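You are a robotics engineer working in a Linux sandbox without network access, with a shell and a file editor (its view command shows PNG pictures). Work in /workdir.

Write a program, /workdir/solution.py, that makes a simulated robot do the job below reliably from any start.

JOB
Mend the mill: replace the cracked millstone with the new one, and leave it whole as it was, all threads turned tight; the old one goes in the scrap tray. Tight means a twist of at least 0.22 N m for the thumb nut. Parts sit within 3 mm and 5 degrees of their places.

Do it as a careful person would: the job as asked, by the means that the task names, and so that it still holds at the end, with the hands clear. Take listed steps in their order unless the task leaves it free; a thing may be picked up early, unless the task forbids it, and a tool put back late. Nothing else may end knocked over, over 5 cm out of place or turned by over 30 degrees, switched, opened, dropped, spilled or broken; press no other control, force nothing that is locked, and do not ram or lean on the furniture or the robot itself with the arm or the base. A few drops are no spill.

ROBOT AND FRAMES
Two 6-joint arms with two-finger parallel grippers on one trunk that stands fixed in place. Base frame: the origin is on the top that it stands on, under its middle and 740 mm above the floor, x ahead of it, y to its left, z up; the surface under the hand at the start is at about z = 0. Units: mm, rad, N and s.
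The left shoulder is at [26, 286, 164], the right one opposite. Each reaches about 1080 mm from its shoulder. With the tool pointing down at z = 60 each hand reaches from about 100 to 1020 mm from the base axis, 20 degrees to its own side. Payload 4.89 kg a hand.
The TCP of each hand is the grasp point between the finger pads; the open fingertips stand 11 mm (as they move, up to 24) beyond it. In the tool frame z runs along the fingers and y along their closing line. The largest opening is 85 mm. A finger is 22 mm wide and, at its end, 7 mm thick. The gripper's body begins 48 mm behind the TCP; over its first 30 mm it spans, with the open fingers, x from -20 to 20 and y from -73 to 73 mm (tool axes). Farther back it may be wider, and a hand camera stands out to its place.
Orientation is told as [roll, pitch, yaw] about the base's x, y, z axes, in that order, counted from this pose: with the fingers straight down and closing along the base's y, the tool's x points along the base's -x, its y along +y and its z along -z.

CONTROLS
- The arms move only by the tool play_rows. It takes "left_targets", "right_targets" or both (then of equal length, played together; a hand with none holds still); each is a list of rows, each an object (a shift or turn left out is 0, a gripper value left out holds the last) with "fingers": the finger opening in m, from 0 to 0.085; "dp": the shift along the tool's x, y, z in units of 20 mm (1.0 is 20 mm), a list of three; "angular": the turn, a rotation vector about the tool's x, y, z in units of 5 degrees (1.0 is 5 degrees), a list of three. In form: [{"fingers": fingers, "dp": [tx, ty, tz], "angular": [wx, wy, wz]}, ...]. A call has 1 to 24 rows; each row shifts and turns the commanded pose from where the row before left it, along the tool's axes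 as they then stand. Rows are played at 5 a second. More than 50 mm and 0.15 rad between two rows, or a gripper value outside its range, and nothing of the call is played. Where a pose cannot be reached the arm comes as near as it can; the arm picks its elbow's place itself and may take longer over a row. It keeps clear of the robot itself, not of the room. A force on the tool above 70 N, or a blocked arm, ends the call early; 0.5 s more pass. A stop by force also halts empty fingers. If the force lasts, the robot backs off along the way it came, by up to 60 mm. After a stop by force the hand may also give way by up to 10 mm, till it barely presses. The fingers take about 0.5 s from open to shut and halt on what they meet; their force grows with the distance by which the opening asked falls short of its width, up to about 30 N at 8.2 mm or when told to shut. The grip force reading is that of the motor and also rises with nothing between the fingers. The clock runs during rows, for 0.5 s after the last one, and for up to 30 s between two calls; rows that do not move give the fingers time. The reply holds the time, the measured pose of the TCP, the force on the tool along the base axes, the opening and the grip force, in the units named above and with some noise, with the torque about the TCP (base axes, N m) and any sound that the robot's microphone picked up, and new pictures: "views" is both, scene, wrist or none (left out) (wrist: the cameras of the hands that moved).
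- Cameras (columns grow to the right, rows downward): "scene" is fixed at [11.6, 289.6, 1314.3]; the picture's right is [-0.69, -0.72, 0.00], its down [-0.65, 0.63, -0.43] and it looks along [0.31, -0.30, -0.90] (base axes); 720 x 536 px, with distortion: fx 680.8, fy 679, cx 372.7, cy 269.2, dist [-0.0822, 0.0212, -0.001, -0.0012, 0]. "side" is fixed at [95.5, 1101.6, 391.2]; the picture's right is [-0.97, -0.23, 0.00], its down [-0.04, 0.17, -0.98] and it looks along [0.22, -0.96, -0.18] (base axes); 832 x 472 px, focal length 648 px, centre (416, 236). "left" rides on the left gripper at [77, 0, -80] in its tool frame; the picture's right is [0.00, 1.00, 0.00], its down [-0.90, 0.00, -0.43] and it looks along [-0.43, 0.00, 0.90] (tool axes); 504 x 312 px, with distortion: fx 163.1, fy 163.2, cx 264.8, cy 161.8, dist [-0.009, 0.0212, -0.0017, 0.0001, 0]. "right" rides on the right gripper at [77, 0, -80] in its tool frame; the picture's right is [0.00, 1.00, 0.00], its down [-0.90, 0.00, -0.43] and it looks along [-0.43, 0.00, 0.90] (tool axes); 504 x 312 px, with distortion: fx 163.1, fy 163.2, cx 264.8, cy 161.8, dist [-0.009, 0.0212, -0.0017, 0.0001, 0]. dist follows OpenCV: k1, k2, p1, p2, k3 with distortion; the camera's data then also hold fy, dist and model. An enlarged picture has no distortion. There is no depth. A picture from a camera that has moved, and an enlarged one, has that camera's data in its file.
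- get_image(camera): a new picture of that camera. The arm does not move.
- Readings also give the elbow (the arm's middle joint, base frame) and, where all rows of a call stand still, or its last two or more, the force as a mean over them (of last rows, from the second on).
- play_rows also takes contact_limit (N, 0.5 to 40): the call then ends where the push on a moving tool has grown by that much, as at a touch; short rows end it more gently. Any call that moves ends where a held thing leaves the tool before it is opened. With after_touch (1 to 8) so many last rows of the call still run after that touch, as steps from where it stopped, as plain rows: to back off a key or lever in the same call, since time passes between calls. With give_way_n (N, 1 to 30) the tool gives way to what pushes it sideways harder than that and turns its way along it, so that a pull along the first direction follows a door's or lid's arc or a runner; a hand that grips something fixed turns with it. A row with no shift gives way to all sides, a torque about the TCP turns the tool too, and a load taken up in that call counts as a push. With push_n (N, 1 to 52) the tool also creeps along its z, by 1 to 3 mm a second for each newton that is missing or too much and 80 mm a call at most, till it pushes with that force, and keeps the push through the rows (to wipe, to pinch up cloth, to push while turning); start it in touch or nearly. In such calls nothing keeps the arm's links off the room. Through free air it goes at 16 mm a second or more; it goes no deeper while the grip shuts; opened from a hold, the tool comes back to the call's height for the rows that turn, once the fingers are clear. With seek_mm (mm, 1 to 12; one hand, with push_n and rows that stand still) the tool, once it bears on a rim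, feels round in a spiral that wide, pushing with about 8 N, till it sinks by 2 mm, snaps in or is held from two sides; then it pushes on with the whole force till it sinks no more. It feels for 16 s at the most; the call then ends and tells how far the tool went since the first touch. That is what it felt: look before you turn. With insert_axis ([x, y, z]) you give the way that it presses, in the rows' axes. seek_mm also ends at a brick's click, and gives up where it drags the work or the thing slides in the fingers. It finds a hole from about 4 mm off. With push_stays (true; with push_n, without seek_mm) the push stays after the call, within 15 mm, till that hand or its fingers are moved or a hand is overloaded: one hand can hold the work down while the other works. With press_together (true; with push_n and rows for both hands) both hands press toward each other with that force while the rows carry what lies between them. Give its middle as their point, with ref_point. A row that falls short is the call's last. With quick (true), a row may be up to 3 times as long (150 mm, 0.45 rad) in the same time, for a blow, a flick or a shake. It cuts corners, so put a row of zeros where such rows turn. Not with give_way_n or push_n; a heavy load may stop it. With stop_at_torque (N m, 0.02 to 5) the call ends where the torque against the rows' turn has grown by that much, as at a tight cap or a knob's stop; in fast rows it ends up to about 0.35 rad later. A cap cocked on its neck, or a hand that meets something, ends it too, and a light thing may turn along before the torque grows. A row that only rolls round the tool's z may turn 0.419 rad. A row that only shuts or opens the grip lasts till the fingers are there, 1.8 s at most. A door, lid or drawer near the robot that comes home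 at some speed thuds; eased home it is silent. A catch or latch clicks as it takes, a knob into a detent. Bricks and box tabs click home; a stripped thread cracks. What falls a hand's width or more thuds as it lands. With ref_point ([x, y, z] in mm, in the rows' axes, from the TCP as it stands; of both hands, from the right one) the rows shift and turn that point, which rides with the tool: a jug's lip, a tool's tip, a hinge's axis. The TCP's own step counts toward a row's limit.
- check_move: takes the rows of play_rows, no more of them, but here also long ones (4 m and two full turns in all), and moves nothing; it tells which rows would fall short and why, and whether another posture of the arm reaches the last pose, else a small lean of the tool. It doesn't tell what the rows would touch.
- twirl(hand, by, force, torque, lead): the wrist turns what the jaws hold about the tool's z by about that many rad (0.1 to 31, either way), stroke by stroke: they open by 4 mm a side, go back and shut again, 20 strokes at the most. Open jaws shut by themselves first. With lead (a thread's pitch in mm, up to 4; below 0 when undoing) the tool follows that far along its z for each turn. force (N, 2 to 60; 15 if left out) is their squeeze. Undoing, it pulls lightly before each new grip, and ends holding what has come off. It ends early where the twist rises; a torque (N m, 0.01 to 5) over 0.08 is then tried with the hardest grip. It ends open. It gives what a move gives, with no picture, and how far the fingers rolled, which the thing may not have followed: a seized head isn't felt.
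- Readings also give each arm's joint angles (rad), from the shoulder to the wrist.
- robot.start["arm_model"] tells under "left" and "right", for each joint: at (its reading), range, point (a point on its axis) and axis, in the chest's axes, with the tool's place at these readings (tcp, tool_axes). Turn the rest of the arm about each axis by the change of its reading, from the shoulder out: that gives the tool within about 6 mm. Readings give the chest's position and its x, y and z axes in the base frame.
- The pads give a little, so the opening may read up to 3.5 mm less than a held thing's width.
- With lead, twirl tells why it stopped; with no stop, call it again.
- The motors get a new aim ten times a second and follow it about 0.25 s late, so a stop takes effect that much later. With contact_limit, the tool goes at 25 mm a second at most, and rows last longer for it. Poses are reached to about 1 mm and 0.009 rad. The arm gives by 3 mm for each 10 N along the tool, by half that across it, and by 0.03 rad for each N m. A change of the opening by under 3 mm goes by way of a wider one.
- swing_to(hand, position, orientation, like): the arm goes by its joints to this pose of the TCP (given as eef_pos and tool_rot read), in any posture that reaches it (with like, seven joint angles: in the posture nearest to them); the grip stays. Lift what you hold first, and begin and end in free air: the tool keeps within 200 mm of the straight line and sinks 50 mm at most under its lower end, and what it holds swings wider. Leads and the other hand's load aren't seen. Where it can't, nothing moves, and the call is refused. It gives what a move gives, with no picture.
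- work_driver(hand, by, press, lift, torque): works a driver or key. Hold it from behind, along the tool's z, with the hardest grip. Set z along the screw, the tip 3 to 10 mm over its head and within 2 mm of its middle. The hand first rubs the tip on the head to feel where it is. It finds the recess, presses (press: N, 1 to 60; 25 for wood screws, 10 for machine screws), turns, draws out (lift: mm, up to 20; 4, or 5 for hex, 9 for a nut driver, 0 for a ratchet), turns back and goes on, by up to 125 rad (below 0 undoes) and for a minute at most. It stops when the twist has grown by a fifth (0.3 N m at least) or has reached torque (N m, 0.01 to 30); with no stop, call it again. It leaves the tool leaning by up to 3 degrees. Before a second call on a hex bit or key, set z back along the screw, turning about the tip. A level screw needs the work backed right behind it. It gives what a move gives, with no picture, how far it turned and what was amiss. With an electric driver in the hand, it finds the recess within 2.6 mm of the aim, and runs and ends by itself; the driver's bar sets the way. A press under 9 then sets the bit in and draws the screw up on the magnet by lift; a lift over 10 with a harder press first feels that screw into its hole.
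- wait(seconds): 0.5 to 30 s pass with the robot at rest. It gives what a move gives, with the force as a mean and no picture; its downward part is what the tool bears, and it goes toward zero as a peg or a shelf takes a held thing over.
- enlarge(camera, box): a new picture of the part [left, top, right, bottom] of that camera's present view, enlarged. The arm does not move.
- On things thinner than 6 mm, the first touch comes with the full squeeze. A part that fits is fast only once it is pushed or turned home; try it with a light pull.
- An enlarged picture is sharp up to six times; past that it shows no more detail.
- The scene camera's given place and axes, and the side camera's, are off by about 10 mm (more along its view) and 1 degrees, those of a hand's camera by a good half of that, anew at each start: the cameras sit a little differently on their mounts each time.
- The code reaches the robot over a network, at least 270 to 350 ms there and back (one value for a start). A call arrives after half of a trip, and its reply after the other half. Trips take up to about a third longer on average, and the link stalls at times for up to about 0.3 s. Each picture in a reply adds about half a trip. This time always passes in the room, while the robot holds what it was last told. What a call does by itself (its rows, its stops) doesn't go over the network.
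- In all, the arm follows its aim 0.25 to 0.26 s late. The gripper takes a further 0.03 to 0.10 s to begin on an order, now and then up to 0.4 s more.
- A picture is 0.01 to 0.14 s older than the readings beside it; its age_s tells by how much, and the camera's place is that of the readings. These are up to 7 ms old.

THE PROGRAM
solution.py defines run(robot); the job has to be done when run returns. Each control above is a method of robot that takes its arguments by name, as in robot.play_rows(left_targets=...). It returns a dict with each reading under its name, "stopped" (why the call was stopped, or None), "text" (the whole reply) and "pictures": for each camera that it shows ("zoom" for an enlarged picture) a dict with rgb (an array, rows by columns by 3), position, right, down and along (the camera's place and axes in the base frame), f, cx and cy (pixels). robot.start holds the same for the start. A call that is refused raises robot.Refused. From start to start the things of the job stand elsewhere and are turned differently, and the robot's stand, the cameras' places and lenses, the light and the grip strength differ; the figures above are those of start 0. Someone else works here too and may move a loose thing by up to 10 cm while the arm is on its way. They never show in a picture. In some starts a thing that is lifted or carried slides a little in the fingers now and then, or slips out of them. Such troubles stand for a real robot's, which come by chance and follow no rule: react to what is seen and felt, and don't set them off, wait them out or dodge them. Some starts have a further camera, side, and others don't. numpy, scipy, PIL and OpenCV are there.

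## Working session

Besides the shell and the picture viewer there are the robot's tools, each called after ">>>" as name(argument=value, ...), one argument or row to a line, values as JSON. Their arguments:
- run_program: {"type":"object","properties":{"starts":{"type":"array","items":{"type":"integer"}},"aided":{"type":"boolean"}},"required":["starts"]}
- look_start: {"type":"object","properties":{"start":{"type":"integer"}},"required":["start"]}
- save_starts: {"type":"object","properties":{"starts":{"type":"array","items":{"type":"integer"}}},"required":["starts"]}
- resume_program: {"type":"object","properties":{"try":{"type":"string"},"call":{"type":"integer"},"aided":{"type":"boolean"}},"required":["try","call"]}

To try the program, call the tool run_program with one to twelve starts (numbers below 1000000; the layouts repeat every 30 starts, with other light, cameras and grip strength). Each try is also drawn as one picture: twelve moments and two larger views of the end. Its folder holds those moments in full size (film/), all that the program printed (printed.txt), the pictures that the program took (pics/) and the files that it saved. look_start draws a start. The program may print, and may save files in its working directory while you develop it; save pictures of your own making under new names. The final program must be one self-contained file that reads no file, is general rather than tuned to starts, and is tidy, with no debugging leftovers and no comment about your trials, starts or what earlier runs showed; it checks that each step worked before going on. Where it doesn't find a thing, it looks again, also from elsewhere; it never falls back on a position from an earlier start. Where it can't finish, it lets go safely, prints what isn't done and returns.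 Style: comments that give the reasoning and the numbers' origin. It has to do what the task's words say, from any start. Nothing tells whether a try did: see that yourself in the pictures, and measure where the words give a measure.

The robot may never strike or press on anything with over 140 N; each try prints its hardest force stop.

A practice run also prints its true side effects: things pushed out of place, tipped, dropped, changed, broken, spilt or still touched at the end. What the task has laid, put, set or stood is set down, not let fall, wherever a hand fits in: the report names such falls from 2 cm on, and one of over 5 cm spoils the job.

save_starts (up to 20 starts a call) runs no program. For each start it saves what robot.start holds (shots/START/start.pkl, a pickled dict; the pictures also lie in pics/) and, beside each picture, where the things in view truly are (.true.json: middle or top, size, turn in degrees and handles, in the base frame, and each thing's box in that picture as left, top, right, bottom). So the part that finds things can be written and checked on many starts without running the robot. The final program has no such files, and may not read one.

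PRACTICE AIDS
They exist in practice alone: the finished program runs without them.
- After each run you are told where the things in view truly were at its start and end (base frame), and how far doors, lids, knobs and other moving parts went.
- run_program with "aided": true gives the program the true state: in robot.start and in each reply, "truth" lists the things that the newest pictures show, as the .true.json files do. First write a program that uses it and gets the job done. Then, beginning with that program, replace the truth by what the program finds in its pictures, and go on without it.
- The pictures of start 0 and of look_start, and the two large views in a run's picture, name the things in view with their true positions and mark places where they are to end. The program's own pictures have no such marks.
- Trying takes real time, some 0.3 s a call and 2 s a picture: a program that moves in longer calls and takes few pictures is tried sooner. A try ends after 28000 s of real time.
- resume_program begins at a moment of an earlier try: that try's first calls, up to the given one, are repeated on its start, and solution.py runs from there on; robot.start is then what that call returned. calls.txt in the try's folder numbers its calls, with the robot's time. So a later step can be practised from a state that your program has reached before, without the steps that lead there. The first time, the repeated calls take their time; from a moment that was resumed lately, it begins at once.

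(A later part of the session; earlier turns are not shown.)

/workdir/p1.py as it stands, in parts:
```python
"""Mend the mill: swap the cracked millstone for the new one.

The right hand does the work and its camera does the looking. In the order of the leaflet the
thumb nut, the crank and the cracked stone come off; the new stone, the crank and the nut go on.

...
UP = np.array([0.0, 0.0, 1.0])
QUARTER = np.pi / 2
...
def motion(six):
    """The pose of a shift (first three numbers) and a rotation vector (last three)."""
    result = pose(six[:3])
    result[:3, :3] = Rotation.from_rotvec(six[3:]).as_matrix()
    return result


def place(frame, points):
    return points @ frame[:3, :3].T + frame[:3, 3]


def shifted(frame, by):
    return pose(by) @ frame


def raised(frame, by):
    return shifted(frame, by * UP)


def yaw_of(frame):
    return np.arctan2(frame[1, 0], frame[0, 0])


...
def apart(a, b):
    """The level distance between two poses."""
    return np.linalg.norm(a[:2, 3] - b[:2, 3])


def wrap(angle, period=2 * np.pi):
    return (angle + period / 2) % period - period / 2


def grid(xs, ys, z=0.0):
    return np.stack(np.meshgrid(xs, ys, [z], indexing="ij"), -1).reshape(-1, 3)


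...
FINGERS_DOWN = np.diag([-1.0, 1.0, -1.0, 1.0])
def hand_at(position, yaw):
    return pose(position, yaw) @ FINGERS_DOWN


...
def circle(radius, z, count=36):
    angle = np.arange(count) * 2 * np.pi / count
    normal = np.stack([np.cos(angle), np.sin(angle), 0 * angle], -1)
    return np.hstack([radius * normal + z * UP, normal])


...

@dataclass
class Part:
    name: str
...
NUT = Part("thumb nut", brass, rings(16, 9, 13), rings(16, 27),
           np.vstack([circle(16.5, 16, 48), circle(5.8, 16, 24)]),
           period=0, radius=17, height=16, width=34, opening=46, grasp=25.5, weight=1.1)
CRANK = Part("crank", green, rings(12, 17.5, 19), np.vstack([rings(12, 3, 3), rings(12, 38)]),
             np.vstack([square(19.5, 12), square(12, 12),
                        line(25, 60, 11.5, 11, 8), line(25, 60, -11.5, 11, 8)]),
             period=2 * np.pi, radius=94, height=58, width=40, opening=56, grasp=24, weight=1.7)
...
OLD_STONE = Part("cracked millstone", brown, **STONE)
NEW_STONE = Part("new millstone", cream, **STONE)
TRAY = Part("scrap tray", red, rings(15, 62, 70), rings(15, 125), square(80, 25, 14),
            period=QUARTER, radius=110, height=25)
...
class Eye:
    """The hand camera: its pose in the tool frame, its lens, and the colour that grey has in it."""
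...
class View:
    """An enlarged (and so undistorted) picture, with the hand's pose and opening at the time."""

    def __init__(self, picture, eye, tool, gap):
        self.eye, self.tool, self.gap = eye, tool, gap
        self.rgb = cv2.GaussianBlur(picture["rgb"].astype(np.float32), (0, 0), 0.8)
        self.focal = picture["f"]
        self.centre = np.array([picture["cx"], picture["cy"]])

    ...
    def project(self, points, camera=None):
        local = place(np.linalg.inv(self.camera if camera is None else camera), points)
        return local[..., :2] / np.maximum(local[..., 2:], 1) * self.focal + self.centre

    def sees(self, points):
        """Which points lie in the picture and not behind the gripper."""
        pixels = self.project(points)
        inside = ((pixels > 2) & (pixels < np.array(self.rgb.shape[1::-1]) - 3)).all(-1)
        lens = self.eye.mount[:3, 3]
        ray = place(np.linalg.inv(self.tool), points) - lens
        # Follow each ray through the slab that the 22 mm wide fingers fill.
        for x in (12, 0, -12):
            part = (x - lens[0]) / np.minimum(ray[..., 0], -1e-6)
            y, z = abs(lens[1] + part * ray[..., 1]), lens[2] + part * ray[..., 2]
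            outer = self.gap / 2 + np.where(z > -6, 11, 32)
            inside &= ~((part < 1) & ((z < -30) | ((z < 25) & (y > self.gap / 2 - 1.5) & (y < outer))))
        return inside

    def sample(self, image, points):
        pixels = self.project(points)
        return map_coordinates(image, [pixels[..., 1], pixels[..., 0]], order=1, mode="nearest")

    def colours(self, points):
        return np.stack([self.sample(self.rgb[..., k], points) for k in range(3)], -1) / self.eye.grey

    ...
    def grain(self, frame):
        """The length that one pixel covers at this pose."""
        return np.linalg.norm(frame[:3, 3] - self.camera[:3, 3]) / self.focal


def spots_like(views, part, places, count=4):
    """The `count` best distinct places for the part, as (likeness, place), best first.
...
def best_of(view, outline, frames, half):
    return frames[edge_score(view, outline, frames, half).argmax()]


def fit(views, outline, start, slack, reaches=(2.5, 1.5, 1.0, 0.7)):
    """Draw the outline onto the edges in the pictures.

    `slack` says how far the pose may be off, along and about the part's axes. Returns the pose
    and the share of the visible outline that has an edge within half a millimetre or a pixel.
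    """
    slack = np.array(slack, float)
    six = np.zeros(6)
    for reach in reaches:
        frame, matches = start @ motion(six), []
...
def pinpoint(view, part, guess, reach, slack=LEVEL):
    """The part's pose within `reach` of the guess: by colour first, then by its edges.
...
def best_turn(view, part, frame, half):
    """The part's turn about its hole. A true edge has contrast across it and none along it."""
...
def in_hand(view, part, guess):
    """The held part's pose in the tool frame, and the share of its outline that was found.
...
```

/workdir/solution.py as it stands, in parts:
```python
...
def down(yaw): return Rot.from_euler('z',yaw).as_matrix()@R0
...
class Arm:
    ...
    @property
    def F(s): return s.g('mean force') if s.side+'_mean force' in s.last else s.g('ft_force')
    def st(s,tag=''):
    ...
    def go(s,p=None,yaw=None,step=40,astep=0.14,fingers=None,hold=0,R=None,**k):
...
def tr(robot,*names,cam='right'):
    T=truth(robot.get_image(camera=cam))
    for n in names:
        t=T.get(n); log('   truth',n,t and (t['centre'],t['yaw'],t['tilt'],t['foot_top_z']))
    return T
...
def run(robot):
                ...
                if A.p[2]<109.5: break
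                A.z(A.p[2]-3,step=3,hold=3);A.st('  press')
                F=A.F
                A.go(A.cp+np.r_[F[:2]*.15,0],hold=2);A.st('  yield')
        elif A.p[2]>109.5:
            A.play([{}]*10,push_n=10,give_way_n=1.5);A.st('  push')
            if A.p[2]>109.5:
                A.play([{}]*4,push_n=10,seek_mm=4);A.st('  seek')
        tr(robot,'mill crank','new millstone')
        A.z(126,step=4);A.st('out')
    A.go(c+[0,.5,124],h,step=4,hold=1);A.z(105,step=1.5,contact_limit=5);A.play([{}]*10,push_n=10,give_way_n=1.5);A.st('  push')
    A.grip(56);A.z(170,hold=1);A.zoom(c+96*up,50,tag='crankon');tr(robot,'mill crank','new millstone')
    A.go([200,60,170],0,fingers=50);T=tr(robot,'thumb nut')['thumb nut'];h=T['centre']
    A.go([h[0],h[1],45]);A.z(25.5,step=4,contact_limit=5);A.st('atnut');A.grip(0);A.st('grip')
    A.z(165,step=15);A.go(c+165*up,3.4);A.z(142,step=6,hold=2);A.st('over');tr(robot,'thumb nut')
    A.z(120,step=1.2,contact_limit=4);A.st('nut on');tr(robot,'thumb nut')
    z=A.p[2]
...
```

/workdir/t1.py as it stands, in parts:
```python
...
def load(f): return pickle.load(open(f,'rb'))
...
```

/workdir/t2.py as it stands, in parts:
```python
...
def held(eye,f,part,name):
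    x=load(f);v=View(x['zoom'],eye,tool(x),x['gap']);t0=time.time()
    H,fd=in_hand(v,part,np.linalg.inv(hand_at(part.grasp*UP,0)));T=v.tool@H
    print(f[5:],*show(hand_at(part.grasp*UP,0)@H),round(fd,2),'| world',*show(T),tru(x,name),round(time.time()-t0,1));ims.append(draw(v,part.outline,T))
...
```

```bash
cd /workdir; cat > p2.py <<'E'


# ---------------------------------------------------------------- moving

class Setback(Exception):
    """A step went wrong in a way that another try may mend."""


class Stuck(Exception):
    """The job cannot go on."""


class Hand:
    """One arm. Its rows count from the commanded pose, which is therefore kept here as `aim`."""

    def __init__(self, robot, side):
        self.robot, self.side = robot, side
        self.reply = robot.start
        self.aim = self.pose
        self.base = np.array(robot.start["arm_model"][side]["point"][0][:2])
        self.held = None  # the part between the fingers

    def read(self, name):
        return np.array(self.reply[f"{self.side}_{name}"])

    @property
    def pose(self):
        result = pose(self.read("eef_pos"))
        result[:3, :3] = Rotation.from_euler("xyz", self.read("tool_rot")).as_matrix()
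        return result @ FINGERS_DOWN

    @property
    def gap(self):
        return float(self.read("finger_gap"))

    @property
    def wrist(self):
        return self.read("joint angles")[6]

    def yaw_for(self, position, wrist=0.0):
        """The hand's yaw at this position with the wrist at that angle.

        The arm's plane passes 134 mm beside the TCP, so it trails the bearing from the base.
        """
        dx, dy = position[:2] - self.base
        return np.arctan2(dy, dx) - np.arcsin(min(1, 134 / np.hypot(dx, dy))) - wrist

    def path(self, start, goal, step, turn):
        """Poses on the straight way to the goal, turning so that the wrist keeps off its stops."""
        yaws = [self.yaw_for(end[:3, 3]) + wrap(yaw_of(end @ FINGERS_DOWN) - self.yaw_for(end[:3, 3]))
                for end in (start, goal)]
        spin, shift = yaws[1] - yaws[0], goal[:3, 3] - start[:3, 3]
        lean = Rotation.from_matrix((pose(yaw=-spin) @ goal)[:3, :3] @ start[:3, :3].T).as_rotvec()
        count = int(max(np.linalg.norm(shift) / step, (abs(spin) + np.linalg.norm(lean)) / turn)) + 1
        poses = []
        for k in np.arange(1, count + 1) / count:
            frame = pose(yaw=k * spin) @ motion(np.r_[0, 0, 0, k * lean]) @ start
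            frame[:3, 3] = start[:3, 3] + k * shift
            poses.append(frame)
        return poses

    def rows(self, poses):
        """In the robot's units of 20 mm and 5 degrees."""
        steps = [np.linalg.inv(a) @ b for a, b in zip([self.aim] + poses, poses)]
        return [{"dp": (step[:3, 3] / 20).tolist(),
                 "angular": (Rotation.from_matrix(step[:3, :3]).as_rotvec(degrees=True) / 5).tolist()}
                for step in steps]

    def reaches(self, *goals):
        poses = []
        for goal in goals:
            poses += self.path(poses[-1] if poses else self.aim, goal, 150, 0.7)
        reply = self.robot.check_move(**{f"{self.side}_targets": self.rows(poses)[:24]})
        return "fall short" not in reply["text"]

    def follow(self, poses, fingers=None, **limit):
        """Play the poses. True if the limit on force or twist ended the move early."""
        for first in range(0, len(poses), 24):
            batch = poses[first:first + 24]
            rows, start = self.rows(batch), self.aim
            if fingers is not None:
                rows[0]["fingers"] = fingers / 1000
            self.reply = self.robot.play_rows(**{f"{self.side}_targets": rows}, **limit)
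            stopped = self.reply["stopped"]
            if not stopped:
                self.aim = batch[-1]
            elif "row's line" in stopped:
                self.aim = self.nearest_on([start] + batch)
            else:
                self.aim = self.pose
            # The pads give by up to 3.5 mm; a gap well below that is an empty hand.
            if self.held and (self.gap < self.held.width - 8 or "left the tool" in (stopped or "")):
                lost, self.held = self.held, None
                raise Setback(f"the {lost.name} slipped out of the fingers")
            if stopped and not limit:
                raise Setback(f"the arm was stopped ({stopped})")
            if stopped:
                return True
        return False

    def nearest_on(self, poses):
        """The pose on this way that the hand has come to; a turn counts by the fingers' travel."""
        fine = [a @ motion(k * six_of(np.linalg.inv(a) @ b))
                for a, b in zip(poses, poses[1:]) for k in np.linspace(0, 1, 40)]
        back = np.linalg.inv(self.pose)
        return min(fine, key=lambda frame: np.linalg.norm(six_of(back @ frame) * (1, 1, 1, 50, 50, 50)))

    def move(self, goal, step=40, fingers=None):
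        """A row may hold 50 mm and 0.15 rad."""
        self.follow(self.path(self.aim, goal, step, 0.14), fingers)

    def feel(self, by, step=5, limit=5, fingers=None):
        """Go up or down by so much, ready to stop at a touch. True if something was met.

        The stop comes 0.25 s late and the arm gives 3 N for each mm, so short rows touch gently.
        """
        return self.follow(self.path(self.aim, raised(self.aim, by), step, 0.14), fingers, contact_limit=limit)

    def roll(self, angle, rise=0.0, rate=0.41, fingers=None, **limit):
        """Turn about the fingers' own axis, anticlockwise from above; such a row may hold 0.419 rad."""
        count = int(abs(angle) / rate) + 1
        poses = [self.aim @ pose(-k * rise * UP, -k * angle) for k in np.arange(1, count + 1) / count]
        return self.follow(poses, fingers, **limit)

    def wind(self, wrist, fingers=None):
        self.roll(self.wrist - wrist, fingers=fingers)

    def settle(self, goal):
        """Go there exactly: the arm stops up to 3 mm short, but its reading is good to 0.1 mm."""
        self.move(goal, step=20)
        for _ in range(3):
            miss = np.linalg.inv(self.pose) @ goal
            if np.linalg.norm(six_of(miss) * (1, 1, 0.3, 50, 50, 20)) < 0.4:
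                break
            self.follow([self.aim @ motion(0.8 * six_of(miss))])

    def rest(self):
        """Stand still; returns the mean force on the tool."""
        self.follow([self.aim] * 3)
        return self.read("mean force")

    def open(self, gap):
        self.held = None
        self.follow([self.aim], fingers=gap)

    def grip(self, part):
        self.follow([self.aim] * 2, fingers=0)
        if not -4.5 < self.gap - part.width < 3:
            gap = self.gap
            self.open(part.opening)
            raise Setback(f"the fingers shut to {gap:.0f} mm, which is not the {part.name}")
        self.held = part
E
python3 - <<'E'
s=open('/workdir/p1.py').read()
s=s.replace('''def place(frame, points):''','''def six_of(frame):
    return np.r_[frame[:3, 3], Rotation.from_matrix(frame[:3, :3]).as_rotvec()]


def place(frame, points):''')
s=s.replace('@dataclass\n','@dataclass(eq=False)\n')
s=s.replace('''    def __init__(self, picture, eye, tool, gap):
        self.eye, self.tool, self.gap = eye, tool, gap
''','''    def __init__(self, picture, eye, tool, gap, load=None):
        self.eye, self.tool, self.gap = eye, tool, gap
        self.load = load  # a held part that hides what lies behind it
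''')
s=s.replace('''(y < outer))))
        return inside''','''(y < outer))))
        if self.load:
            radius = min(self.load.radius, 52) + 4
            for z in (self.load.grasp, self.load.grasp - min(self.load.height, 26)):
                crossing = lens + ray * ((z - lens[2]) / np.maximum(ray[..., 2], 1e-6))[..., None]
                inside &= np.linalg.norm(crossing[..., :2], axis=-1) > (radius if self.load is not CRANK else 32)
        return inside''')
open('/workdir/p1.py','w').write(s)
E
cat > p3.py <<'E'


# ---------------------------------------------------------------- the job

# Heights of the undersides in the whole mill, measured over the table.
SEAT = {OLD_STONE: 46, NEW_STONE: 46, CRANK: 84, NUT: 96}
SPINDLE_TIP = 112
THREAD_TOP = 104   # where the loose nut rests on the thread
TRAY_FLOOR = 4
PITCH = 1.25       # the nut rises 8 mm in six turns and a half
WRIST_END = 2.8    # the joint's stop is at 3.05 rad
TIGHT = 0.36       # the 0.22 N m asked for, with room for the reading's noise of 0.03 N m

TRAVEL = 190       # TCP height at which a held stone clears the spindle and the fingers the handle
HOVER = 105        # TCP height over a part's underside for a close look
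# Poses for a wide look, high over the leaflets (265 mm). The first two show the whole table.
LOOKOUTS = [hand_at((230, -150, 400), 0), hand_at((230, 100, 400), 0),
            hand_at((200, 0, 380), QUARTER), hand_at((330, -250, 400), -0.8), hand_at((330, 200, 400), 0.8)]
TABLE = (np.arange(0, 520, 5.0), np.arange(-560, 400, 5.0))


class Job:
    def __init__(self, robot):
        self.robot = robot
        self.hand = Hand(robot, "right")
        self.eye = Eye(robot.start["pictures"]["right"], self.hand.pose)
        self.seen = {}       # the last known pose of each part
        self.survey = []     # the latest wide views
        self.mill = None     # on the spindle's axis at table height, x along the crank
        self.grip = None     # the held part's pose in the tool frame
        self.nut_zero = 0.0  # what the camera reads as the height of the seated nut

    def seat(self, part):
        return raised(self.mill, SEAT[part])

    # ------------------------------------------------------------ looking

    def view(self, points):
        tool = self.hand.pose
        box = self.eye.box(tool, points) or [0, 0, *map(int, self.eye.size)]
        picture = self.robot.enlarge(camera="right", box=box)["pictures"]["zoom"]
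        return View(picture, self.eye, tool, self.hand.gap, self.hand.held)

    def look_at(self, frame, radius, height):
        return self.view(np.vstack([frame[:3, 3] + circle(radius, z)[:, :3] for z in (0, height)]))

    def look_out(self, lookouts):
        self.survey = []
        for lookout in lookouts:
            self.rise()
            self.hand.move(lookout, step=48, fingers=None if self.hand.held else 85)
            self.survey.append(self.view(grid(*(axis[::8] for axis in TABLE))))

    def sightings(self, part, z):
        """Likely poses of the part: first by the latest wide views, then by fresh ones."""
        for lookouts in (None, LOOKOUTS[:2], LOOKOUTS[2:]):
            if lookouts:
                self.look_out(lookouts)
            for likeness, spot in spots_like(self.survey, part, grid(*TABLE, z), 3):
                if likeness > 0.3:
                    yield pose(spot)

    def hand_poses(self, part, frame, height):
        """Poses of the hand over the part that fit its shape, those with the camera toward the
        robot first: that keeps the camera away from the leaflet behind the mill."""
        turns = np.arange(0, 2 * np.pi - 0.01, part.period or QUARTER / 2)
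        turns = sorted(turns, key=lambda turn: abs(wrap(yaw_of(frame) + turn)))
        return [frame @ hand_at(height * UP, turn) for turn in turns]

    def close_look(self, part, guess):
        """Hover over the guess and look; follow the part if it lies elsewhere. None if it is not there."""
        for _ in range(4):
            # The hand turns with a crank only once the crank is known to lie there.
            height = HOVER + (20 if part is TRAY else 0)
            if not self.go_over(self.hand_poses(part, guess, height)
                                + self.hand_poses(NUT, pose(guess[:3, 3]), height)):
                return None
            view = self.look_at(guess, part.radius + 18 if part is not CRANK else 65, part.height / 2)
            frame, likeness, found = pinpoint(view, part, guess, 24)
            if likeness > 0.5 and found > 0.5:
                if apart(frame, guess) < 15:
                    return frame
            else:  # someone may have moved it, by up to 100 mm
                view = self.look_at(guess, part.radius + 110, part.height)
                frame, likeness, found = pinpoint(view, part, guess, 120)
                if likeness < 0.3 or apart(frame, guess) < 5:
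                    return None
            guess = frame
        return None

    def locate(self, part):
        frame = self.close_look(part, self.seen[part]) if part in self.seen else None
        if frame is None:
            for guess in self.sightings(part, 0):
                frame = self.close_look(part, guess)
                if frame is not None:
                    break
            else:
                raise Stuck(f"the {part.name} is nowhere to be seen")
        self.seen[part] = frame
        return frame

    def check_grip(self):
        """See how the held part sits between the fingers; it may have slid."""
        part = self.hand.held
        view = self.look_at(self.hand.pose @ self.grip, min(part.radius, 52) + 12, part.height / 2)
        view.load = None
        grip, found = in_hand(view, part, self.grip)
        if found > 0.55:
            self.grip = grip

    def nut_height(self, expected):
        """The height of the nut on the spindle, seen slantwise from between the open fingers."""
        guess = raised(self.mill, expected)
        view = self.look_at(guess, 26, NUT.height)
        frame = best_of(view, NUT.outline, [raised(guess, z) for z in np.arange(-9, 9, 0.4)], 0.5)
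        frame, found = fit([view], NUT.outline, frame, (0.02, 0.02, 3, 0.001, 0.001, 0.001), (1.0, 0.7))
        if found < 0.4:
            raise Setback("the thumb nut is not square on the spindle")
        return frame[2, 3] - self.nut_zero

    # ------------------------------------------------------------ carrying

    def rise(self):
        if self.hand.aim[2, 3] < TRAVEL - 1:
            self.hand.move(raised(self.hand.aim, TRAVEL - self.hand.aim[2, 3]), step=25)

    def go_over(self, goals):
        """Go to the first of these tool poses that is in reach: up, across and down."""
        hand = self.hand
        for goal in goals:
            if apart(goal, hand.aim) < 16 and abs(wrap(yaw_of(goal) - yaw_of(hand.aim))) < 0.3:
                way = [goal]
            else:
                way = [raised(end, max(0, TRAVEL - end[2, 3])) for end in (hand.aim, goal)] + [goal]
            if hand.reaches(*way, raised(goal, max(-HOVER + 20, 20 - goal[2, 3]))):
                for waypoint in way:
                    if np.abs(waypoint - hand.aim).max() > 0.01:
                        hand.move(waypoint, step=30 if hand.held else 45, fingers=None if hand.held else 85)
                return goal, 
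        return None

    def lower_onto(self, part, grasp):
        """Bring the open fingers down beside the part, along its own axis."""
        self.hand.settle(grasp @ pose(-(HOVER - part.grasp) * UP * 0.5))
        poses = self.hand.path(self.hand.aim, self.hand.aim @ pose((HOVER - part.grasp) * 0.5 * UP), 5, 0.14)
        self.hand.follow(poses, fingers=part.opening, contact_limit=5)
        if self.hand.pose[2, 3] > grasp[2, 3] + 3:
            raise Setback(f"the fingers met something over the {part.name}")

    def pick(self, part, frame):
        hand = self.hand
        reached = self.go_over(self.hand_poses(part, frame, HOVER))
        if not reached:
            raise Stuck(f"the {part.name} is out of reach")
        hand.open(part.opening)
        self.lower_onto(part, reached[0] @ pose((HOVER - part.grasp) * UP))
        hand.grip(part)
        self.grip = np.linalg.inv(hand_at(part.grasp * UP, 0))
        self.lift()

    def lift(self):
        """Straight up; off the spindle warily, since a part that leans may bind on it."""
        hand = self.hand
        on_spindle = SPINDLE_TIP + 5 - (hand.pose @ self.grip)[2, 3]
        if apart(hand.pose, self.mill) < 10 and on_spindle > 0:
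            if hand.feel(on_spindle, limit=hand.held.weight + 12):
                raise Setback(f"the {hand.held.name} binds on the spindle")
        self.rise()

    def tool_for(self, frame):
        return frame @ np.linalg.inv(self.grip)

    def bring(self, frame):
        """Carry the held part to this pose, or one that is the same to its shape; returns that pose."""
        part = self.hand.held
        options = [tool @ FINGERS_DOWN for tool in self.hand_poses(part, frame, 0)]
        reached = self.go_over([self.tool_for(option) for option in options])
        if not reached:
            raise Setback(f"the place for the {part.name} is out of reach")
        return reached[0] @ self.grip

    def height_over(self, frame):
        return (self.hand.pose @ self.grip)[2, 3] - frame[2, 3]

    def let_go(self):
        part = self.hand.held
        self.seen[part] = pose((self.hand.pose @ self.grip)[:3, 3], yaw_of(self.hand.pose @ self.grip))
        self.hand.open(part.opening)

    def set_down(self, frame):
        """Lower the held part until the surface at this pose bears it, then let go."""
        hand, part = self.hand, self.hand.held
        above = self.bring(raised(frame, 62))
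        self.check_grip()
        hand.move(self.tool_for(above))
        if not hand.feel(-54):
            hand.feel(-16, step=1.5, limit=part.weight / 2 + 3)
        if abs(self.height_over(frame)) > 4:
            raise Setback(f"something is in the way of the {part.name}")
        self.let_go()
        self.seen[part][2, 3] = frame[2, 3]

    def free_spot(self, part):
        """A clear patch of table near the mill, no farther from the robot than the mill is."""
        cells = grid(*TABLE)
        taken = np.ones(len(cells), bool)
        unseen = np.ones(len(cells), bool)
        for view in self.survey:
            # The table is grey and not dark. What one view shows as table is table.
            rgb, seen = view.colours(cells), view.sees(cells)
            bare = (np.ptp(rgb, axis=1) < 0.25 * rgb.mean(1)) & (rgb.mean(1) > 0.45)
            taken &= ~(bare & seen)
        taken |= cells[:, 0] > self.mill[0, 3] + 90
        # The mill's pan and the stones are grey too. The crank's handle stands 80 mm off the axis.
        discs = [(self.mill[:3, 3], 105), (place(self.mill, np.array([80.0, 0, 0])), 55)]
        for other, frame in self.seen.items():
            if other is CRANK and other is not part:
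                discs += [(place(frame, np.array([x, 0.0, 0])), 35) for x in (0, 40, 80)]
            elif other is not part:
                discs.append((frame[:3, 3], other.radius + 8))
        for middle, radius in discs:
            taken |= np.linalg.norm(cells[:, :2] - middle[:2], axis=1) < radius
        free = np.pad(~taken.reshape(len(TABLE[0]), -1), 1).astype(np.uint8)
        free = cv2.morphologyEx(free, cv2.MORPH_CLOSE, np.ones((2, 2)))  # cracks between the planks
        clearance = 5 * cv2.distanceTransform(free, cv2.DIST_L2, 5)[1:-1, 1:-1]

        def room(points):
            index = (points[:, :2] - cells[0, :2]).T / 5
            return map_coordinates(clearance, index, order=1)

        options = []
        for turn in (0, QUARTER, 2 * QUARTER, -QUARTER) if part is CRANK else (0,):
            yaw = yaw_of(self.mill) + turn
            spare = room(cells) - 45  # the open fingers span 40 mm to each side
            if part is CRANK:
                for x in (45, 85):
                    spare = np.minimum(spare, room(cells + place(pose(yaw=yaw), np.array([x, 0.0, 0]))) - 25)
            cost = np.linalg.norm(cells - self.mill[:3, 3], axis=1) - 8 * np.minimum(spare, 15) + 25 * abs(turn)
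            cost[spare < -5] = np.inf
            for _ in range(4):
                best = cost.argmin()
                options.append((cost[best], pose(cells[best], yaw)))
                cost[np.linalg.norm(cells - cells[best], axis=1) < 50] = np.inf
        for cost, frame in sorted(options, key=lambda option: option[0]):
            grasp = self.hand_poses(part, frame, part.grasp)[0]
            if cost < np.inf and self.hand.reaches(raised(grasp, TRAVEL - part.grasp), grasp):
                return frame
        raise Stuck(f"there is no room on the table for the {part.name}")

    def slide_on(self, seat, entry):
        """Lower the held part over the spindle; its hole meets its mate `entry` above the seat."""
        hand, part = self.hand, self.hand.held
        above = self.bring(raised(seat, max(entry + 10, SPINDLE_TIP + 10 - seat[2, 3])))
        # The chamfers catch about 2 mm, so further tries go round the first at that distance.
        for offset in ((0, 0), (0, 0), (1.8, 0), (-1.8, 0), (0, 1.8), (0, -1.8)):
            self.check_grip()
            hand.settle(self.tool_for(above @ pose((*offset, 0))))
            for _ in range(4):
                if not hand.feel(-min(self.height_over(seat) + 6, 28), step=2, limit=5):
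                    hand.feel(-(self.height_over(seat) + 6), step=3, limit=6)
                if self.height_over(seat) < 3:
                    return
                # It bears on an edge: press, and give way to the side at the arm's 6.7 N a mm.
                hand.move(raised(hand.aim, -2))
                hand.move(shifted(hand.aim, hand.rest() * (1, 1, 0) / 6.7))
            hand.move(raised(hand.aim, -self.height_over(above)), step=8)
        raise Setback(f"the {part.name} does not go onto the spindle")

    # ------------------------------------------------------------ the steps

    def find_mill(self):
        """Park the left arm, find the nut on the mill and learn from it how the camera sits."""
        left = Hand(self.robot, "left")
        left.move(raised(left.aim, 430 - left.aim[2, 3]))
        for bearing in np.linspace(0.2, 2.2, 5):  # round its own base, until it points away
            direction = np.array([np.cos(bearing), np.sin(bearing)])
            left.move(hand_at((*(left.base + 360 * direction), 430), bearing + 0.3), step=48)
        self.hand.move(raised(self.hand.aim, max(0, 400 - self.hand.aim[2, 3])))
        self.look_out(LOOKOUTS[:2])
        self.eye.grey = table_grey(self.survey)
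        for guess in self.sightings(NUT, SEAT[NUT]):
            if self.calibrate(guess):
                break
        else:
            raise Stuck("the mill is nowhere to be seen")
        for part in (TRAY, NEW_STONE):
            self.seen[part] = next(self.sightings(part, 0), None)
            if self.seen[part] is None:
                raise Stuck(f"the {part.name} is nowhere to be seen")

    def calibrate(self, guess):
        """Look at the seated nut from all round. It stands still, so whatever it seems to move by
        is the camera's mounting error. False if there is no nut on a crank at the guess."""
        hand, views, pixels = self.hand, [], []
        # The hand's offset from the nut (ahead in its own turn, and sideways), height and wrist.
        for ahead, side, z, yaw in ((0, 0, 250, 0), (0, 60, 230, 0), (0, 0, TRAVEL, -QUARTER),
                                    (60, 0, 230, QUARTER), (0, 0, TRAVEL, QUARTER), (0, 0, TRAVEL, 2.6)):
            goal = pose((*guess[:2, 3], z), yaw) @ hand_at((ahead, side, 0), 0)
            if not hand.reaches(goal):
                continue
            hand.move(goal)
            view = self.look_at(guess, 45, NUT.height)
            frame, likeness, found = pinpoint(view, NUT, guess, 28, (5, 5, 5, 0.02, 0.02, 0.01))
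            if likeness > 0.5 and found > 0.6:
                guess = guess if views else pose((*frame[:2, 3], guess[2, 3]))
                views.append(view)
                pixels.append(view.project(place(frame, NUT.height * UP)))
            elif not views:
                return False
        if len(views) < 4:
            return False

        def residuals(unknown):
            top = np.r_[unknown[6:], SEAT[NUT] + NUT.height]
            misses = [(view.project(top, view.camera @ motion(unknown[:6])) - pixel) * view.grain(pose(top))
                      for view, pixel in zip(views, pixels)]
            # A view is good to 0.15 mm; the mount is stated to be off by some 6 mm and 0.01 rad.
            return np.r_[np.concatenate(misses) / 0.15, unknown[:3] / 6, unknown[3:6] / 0.01]

        answer = least_squares(residuals, np.r_[np.zeros(6), guess[:2, 3]], x_scale=[1, 1, 1, 0.01, 0.01, 0.01, 1, 1])
        if np.std(answer.fun[:-6]) > 3:
            return False
        self.eye.mount = self.eye.mount @ motion(answer.x[:6])
        crank = best_turn(views[0], CRANK, pose((*answer.x[6:], SEAT[CRANK])), 1.0)
        crank, _ = fit(views, CRANK.outline[np.abs(CRANK.outline[:, :2]).max(1) > 15], crank,
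                       (0.3, 0.3, 0.3, 0.001, 0.001, 0.1))
        self.mill = pose((*answer.x[6:], 0), yaw_of(crank))
        self.seen.update({part: self.seat(part) for part in (NUT, CRANK, OLD_STONE)})
        return True

    def reach_for_nut(self, height, wrist):
        """Put the open fingers round the nut on the spindle, with the wrist wound to one end."""
        hand = self.hand
        grasp = hand_at((*self.mill[:2, 3], height + NUT.grasp), hand.yaw_for(self.mill[:3, 3], wrist))
        if apart(hand.aim, grasp) > 5 or abs(hand.aim[2, 3] - grasp[2, 3]) > 12:
            self.rise()
            hand.move(raised(grasp, TRAVEL - grasp[2, 3]), fingers=NUT.opening)
            self.lower_onto(NUT, grasp)
        else:
            hand.open(NUT.opening)
            hand.wind(wrist)
        hand.settle(grasp)

    def unscrew(self):
        """Undo the nut stroke by stroke, rising with the thread, until a light pull lifts it."""
        hand, stroke = self.hand, 2 * WRIST_END
        height = self.seen[NUT][2, 3]
        for _ in range(12):
            self.reach_for_nut(height, WRIST_END)
            if height == SEAT[NUT]:
                self.nut_zero += self.nut_height(height) - height
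            hand.grip(NUT)
            self.grip = np.linalg.inv(hand_at(NUT.grasp * UP, 0))
            rise = min(PITCH * stroke / (2 * np.pi), THREAD_TOP + 0.5 - height)
            hand.roll(stroke, rise)
            height += rise
            self.seen[NUT] = raised(self.mill, height)
            if height > THREAD_TOP - 2:
                before = hand.aim
                if not hand.feel(10, step=1.2, limit=4):
                    return self.lift()
                hand.move(before)
        raise Stuck("the thumb nut does not come off")

    def take_off_nut(self):
        if not self.hand.held:
            self.unscrew()
        self.set_down(self.free_spot(NUT))

    def take_off_crank(self):
        if not self.hand.held:
            self.pick(CRANK, self.seat(CRANK))
        self.set_down(self.free_spot(CRANK))

    def scrap_old_stone(self):
        if not self.hand.held:
            self.pick(OLD_STONE, self.locate(OLD_STONE))
        self.set_down(raised(self.locate(TRAY), TRAY_FLOOR))

    def fit_new_stone(self):
        if not self.hand.held:
            self.pick(NEW_STONE, self.locate(NEW_STONE))
        self.slide_on(self.seat(NEW_STONE), SPINDLE_TIP - SEAT[NEW_STONE])
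        self.let_go()

    def fit_crank(self):
        if not self.hand.held:
            self.pick(CRANK, self.locate(CRANK))
        self.slide_on(self.seat(CRANK), 12)
        self.let_go()

    def fit_nut(self):
        hand, stroke = self.hand, 2 * WRIST_END
        if not hand.held:
            self.pick(NUT, self.locate(NUT))
        self.slide_on(raised(self.mill, THREAD_TOP), SPINDLE_TIP - THREAD_TOP)
        self.let_go()
        height = THREAD_TOP
        for _ in range(14):
            self.reach_for_nut(height, -WRIST_END)
            height = self.nut_height(height)
            hand.grip(NUT)
            to_go = (height - SEAT[NUT]) / PITCH * 2 * np.pi
            print("height", height, to_go)
            quick = np.clip(to_go - 2.5, 0, stroke)
            if quick > 0.2 and hand.roll(-quick, -quick / (2 * np.pi) * PITCH, stop_at_torque=0.15):
                print("early stop")
                continue
            slow = stroke - quick
            if slow > 0.1 and hand.roll(-slow, -slow / (2 * np.pi) * PITCH, rate=0.08, stop_at_torque=0.12):
                break
            height -= stroke / (2 * np.pi) * PITCH
        for _ in range(30):
            hand.rest()
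            print("torque", hand.read("torque"), hand.wrist)
            if abs(hand.read("torque")[2]) > TIGHT:
                break
            hand.roll(-0.03)
        hand.open(NUT.opening)
        print("height", self.nut_height(SEAT[NUT]))

    def recover(self):
        hand = self.hand
        self.rise()
        if not hand.held:
            hand.open(85)


def table_grey(views):
    """The commonest colour in the wide views is the table's."""
    cells = grid(*TABLE)
    cells = cells[(cells[:, 0] > 60) & (cells[:, 0] < 400) & (abs(cells[:, 1]) < 300)]
    rgb = np.vstack([view.colours(cells[view.sees(cells)]) * view.eye.grey for view in views]) + 1
    hue = rgb / rgb.sum(1, keepdims=True)
    alike = np.ones(len(rgb), bool)
    for _ in range(3):
        distance = np.linalg.norm(hue - np.median(hue[alike], 0), axis=1)
        alike = distance < np.median(distance)
    return np.median(rgb[alike], 0)


def run(robot):
    job = Job(robot)
    steps = [("find the mill", job.find_mill),
             ("take off the thumb nut", job.take_off_nut),
             ("take off the crank", job.take_off_crank),
             ("put the cracked millstone in the scrap tray", job.scrap_old_stone),
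             ("fit the new millstone", job.fit_new_stone),
             ("fit the crank", job.fit_crank),
             ("screw the thumb nut tight", job.fit_nut)]
    while steps:
        name, step = steps[0]
        try:
            for tries_left in range(4, -1, -1):
                try:
                    step()
                    break
                except Setback as setback:
                    print(f"Could not {name}: {setback}.")
                    if not tries_left:
                        raise Stuck(setback)
                    job.recover()
        except (Stuck, robot.Refused) as reason:
            print(f"Stopped: {reason}. Not done: {', '.join(name for name, _ in steps)}.")
            return
        steps.pop(0)
    job.rise()
    print("The mill is mended.")
E
cat > dev.py <<'E'


# ======== development shim
import pickle, functools, traceback, builtins
np.set_printoptions(precision=2, suppress=True, linewidth=220)
LOG = open("log.txt", "w"); DEPTH = [0]; CTX = {}; NV = [0]
def log(*a): builtins.print("  " * DEPTH[0], *a, file=LOG, flush=True)
def print(*a):
    log("PRINT", *a)
    if isinstance(a[0], str) and a[0][0].isupper(): builtins.print(*a)
def fmt(x):
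    if isinstance(x, np.ndarray) and x.shape == (4, 4):
        R = x[:3, :3] if x[2, 2] > 0 else (x @ FINGERS_DOWN)[:3, :3]
        return "<%.1f %.1f %.1f|%.1f %.1f %.1f>" % (*x[:3, 3], *Rotation.from_matrix(R).as_euler("xyz", degrees=True))
    if isinstance(x, Part): return x.name.split()[0 if "stone" in x.name else -1]
    if isinstance(x, View): return "v%d" % x.n
    if isinstance(x, (tuple, list)): return "(" + " ".join(map(fmt, x[:3])) + ")"
    if isinstance(x, (float, np.floating)): return "%.2f" % x
    if isinstance(x, (Job, Hand)): return ""
    if isinstance(x, np.ndarray) and x.size > 6: return "."
    return str(x)
def state():
    h = CTX["job"].hand
    return "t%.0f %s F%s g%.1f" % (h.reply["clock"], fmt(h.pose), h.read("ft_force").round(0), h.gap)
def traced(f, nest=False, st=False):
    @functools.wraps(f)
    def g(*a, **k):
        head = f.__name__ + " " + " ".join(fmt(x) for x in a if fmt(x)) + " " + " ".join("%s=%s" % (n, fmt(v)) for n, v in k.items())
        if nest: log(head, "[" + state() + "]"); DEPTH[0] += 1
        try: r = f(*a, **k)
        except Exception as e:
            log("!!", f.__name__, repr(e), state()); raise
        finally:
            if nest: DEPTH[0] -= 1
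        if not nest: log(head, "->", fmt(r), state() if st else "")
        return r
    return g
for n in "find_mill take_off_nut take_off_crank scrap_old_stone fit_new_stone fit_crank fit_nut locate pick set_down slide_on recover look_out tighten inspect".split():
    if hasattr(Job, n): setattr(Job, n, traced(getattr(Job, n), nest=True))
for n in "free_spot nut_height calibrate".split(): setattr(Job, n, traced(getattr(Job, n)))
for n in "feel grip rest".split(): setattr(Hand, n, traced(getattr(Hand, n), st=True))
for n in "pinpoint in_hand".split(): globals()[n] = traced(globals()[n])
_reaches = Hand.reaches
def reaches(self, *g):
    r = _reaches(self, *g)
    if not r: log("unreachable", fmt(g[-1]))
    return r
Hand.reaches = reaches
_view = Job.view
def view(self, points):
    class Spy:
        def __init__(s, r): s.r = r
        def enlarge(s, **k): s.rep = s.r.enlarge(**k); return s.rep
    real = self.robot; self.robot = spy = Spy(real)
    try: v = _view(self, points)
    finally: self.robot = real
    v.n = NV[0]; NV[0] += 1
    T = [t for t in spy.rep.get("truth", []) if "centre" in t and t["name"] in ("thumb nut", "mill crank", "new millstone", "cracked millstone", "scrap tray")]
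    pickle.dump(dict(pic=spy.rep["pictures"]["zoom"], tool=v.tool, gap=v.gap, load=v.load and v.load.name, mount=self.eye.mount, grey=self.eye.grey, truth=T, mill=self.mill), open("v%03d.pkl" % v.n, "wb"))
    for t in T:
        key = (t["centre"], t["yaw"], t["tilt"])
        if CTX.get(t["name"]) != key: CTX[t["name"]] = key; log("~truth v%d" % v.n, t["name"], t["centre"], t["yaw"], t["tilt"], t["foot_top_z"])
    return v
Job.view = view
_init = Job.__init__
def init(self, robot): _init(self, robot); CTX["job"] = self
Job.__init__ = init
_run = run
def run(robot):
    try: _run(robot)
    except Exception:
        log(traceback.format_exc()); builtins.print(traceback.format_exc()[-600:])
    log("END", state(), fmt(CTX["job"].mill))
E
cat > mk.sh <<'E'
#!/bin/sh
cd /workdir
if [ "$1" = final ]; then cat p1.py p2.py p3.py > solution.py; else cat p1.py p2.py p3.py dev.py > solution.py; fi
python3 -m py_compile solution.py && (python3 -m pyflakes solution.py 2>/dev/null; true)
E
chmod +x mk.sh; ./mk.sh
```

```text
(no output)
```

>>> run_program(
  starts=[0],
  aided=true,
)

```text
start 0: the program ran to its end; ended at 335 s after 228 calls; force stops 0; side effects: fm cracked is still touched; picture: runs/012_start0/film.png
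truly, at the start (base frame, mm): new millstone middle [324.0, 174.0, 25.0], turned -154.0 degrees; mill crank middle [371.0, -46.0, 113.0], turned -90.0 degrees; thumb nut middle [371.0, -10.0, 104.0], turned -90.0 degrees; cracked millstone middle [371.0, -10.0, 71.0], turned -90.0 degrees; scrap tray top [350.0, -218.0, 4.0], turned -95.0 degrees; leaflet middle [623.0, 52.0, 133.0], turned -95.0 degrees; press spindle middle [430.0, 315.0, 56.0], turned -90.0 degrees; spindle holder middle [430.0, 315.0, 18.0], turned -90.0 degrees; wing nut middle [335.0, 335.0, 12.0], turned -50.0 degrees; pressing block middle [430.0, 420.0, 18.0], turned -90.0 degrees; scrap tray middle [350.0, -218.0, 13.0], turned -95.0 degrees
truly, at the end (base frame, mm): new millstone middle [324.0, 174.0, 25.0], turned -154.0 degrees; mill crank middle [207.0, -128.0, 29.0], turned -90.0 degrees; thumb nut middle [217.0, -12.0, 8.0], turned 157.0 degrees; cracked millstone middle [276.0, -203.0, 89.0], turned -90.0 degrees; scrap tray top [350.0, -218.0, 4.0], turned -95.0 degrees; scrap tray middle [350.0, -218.0, 13.0], turned -95.0 degrees; leaflet middle [623.0, 52.0, 133.0], turned -95.0 degrees
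Could not take off the crank: something is in the way of the crank.
Stopped: the scrap tray is nowhere to be seen. Not done: put the cracked millstone in the scrap tray, fit the new millstone, fit the crank, screw the thumb nut tight.
```

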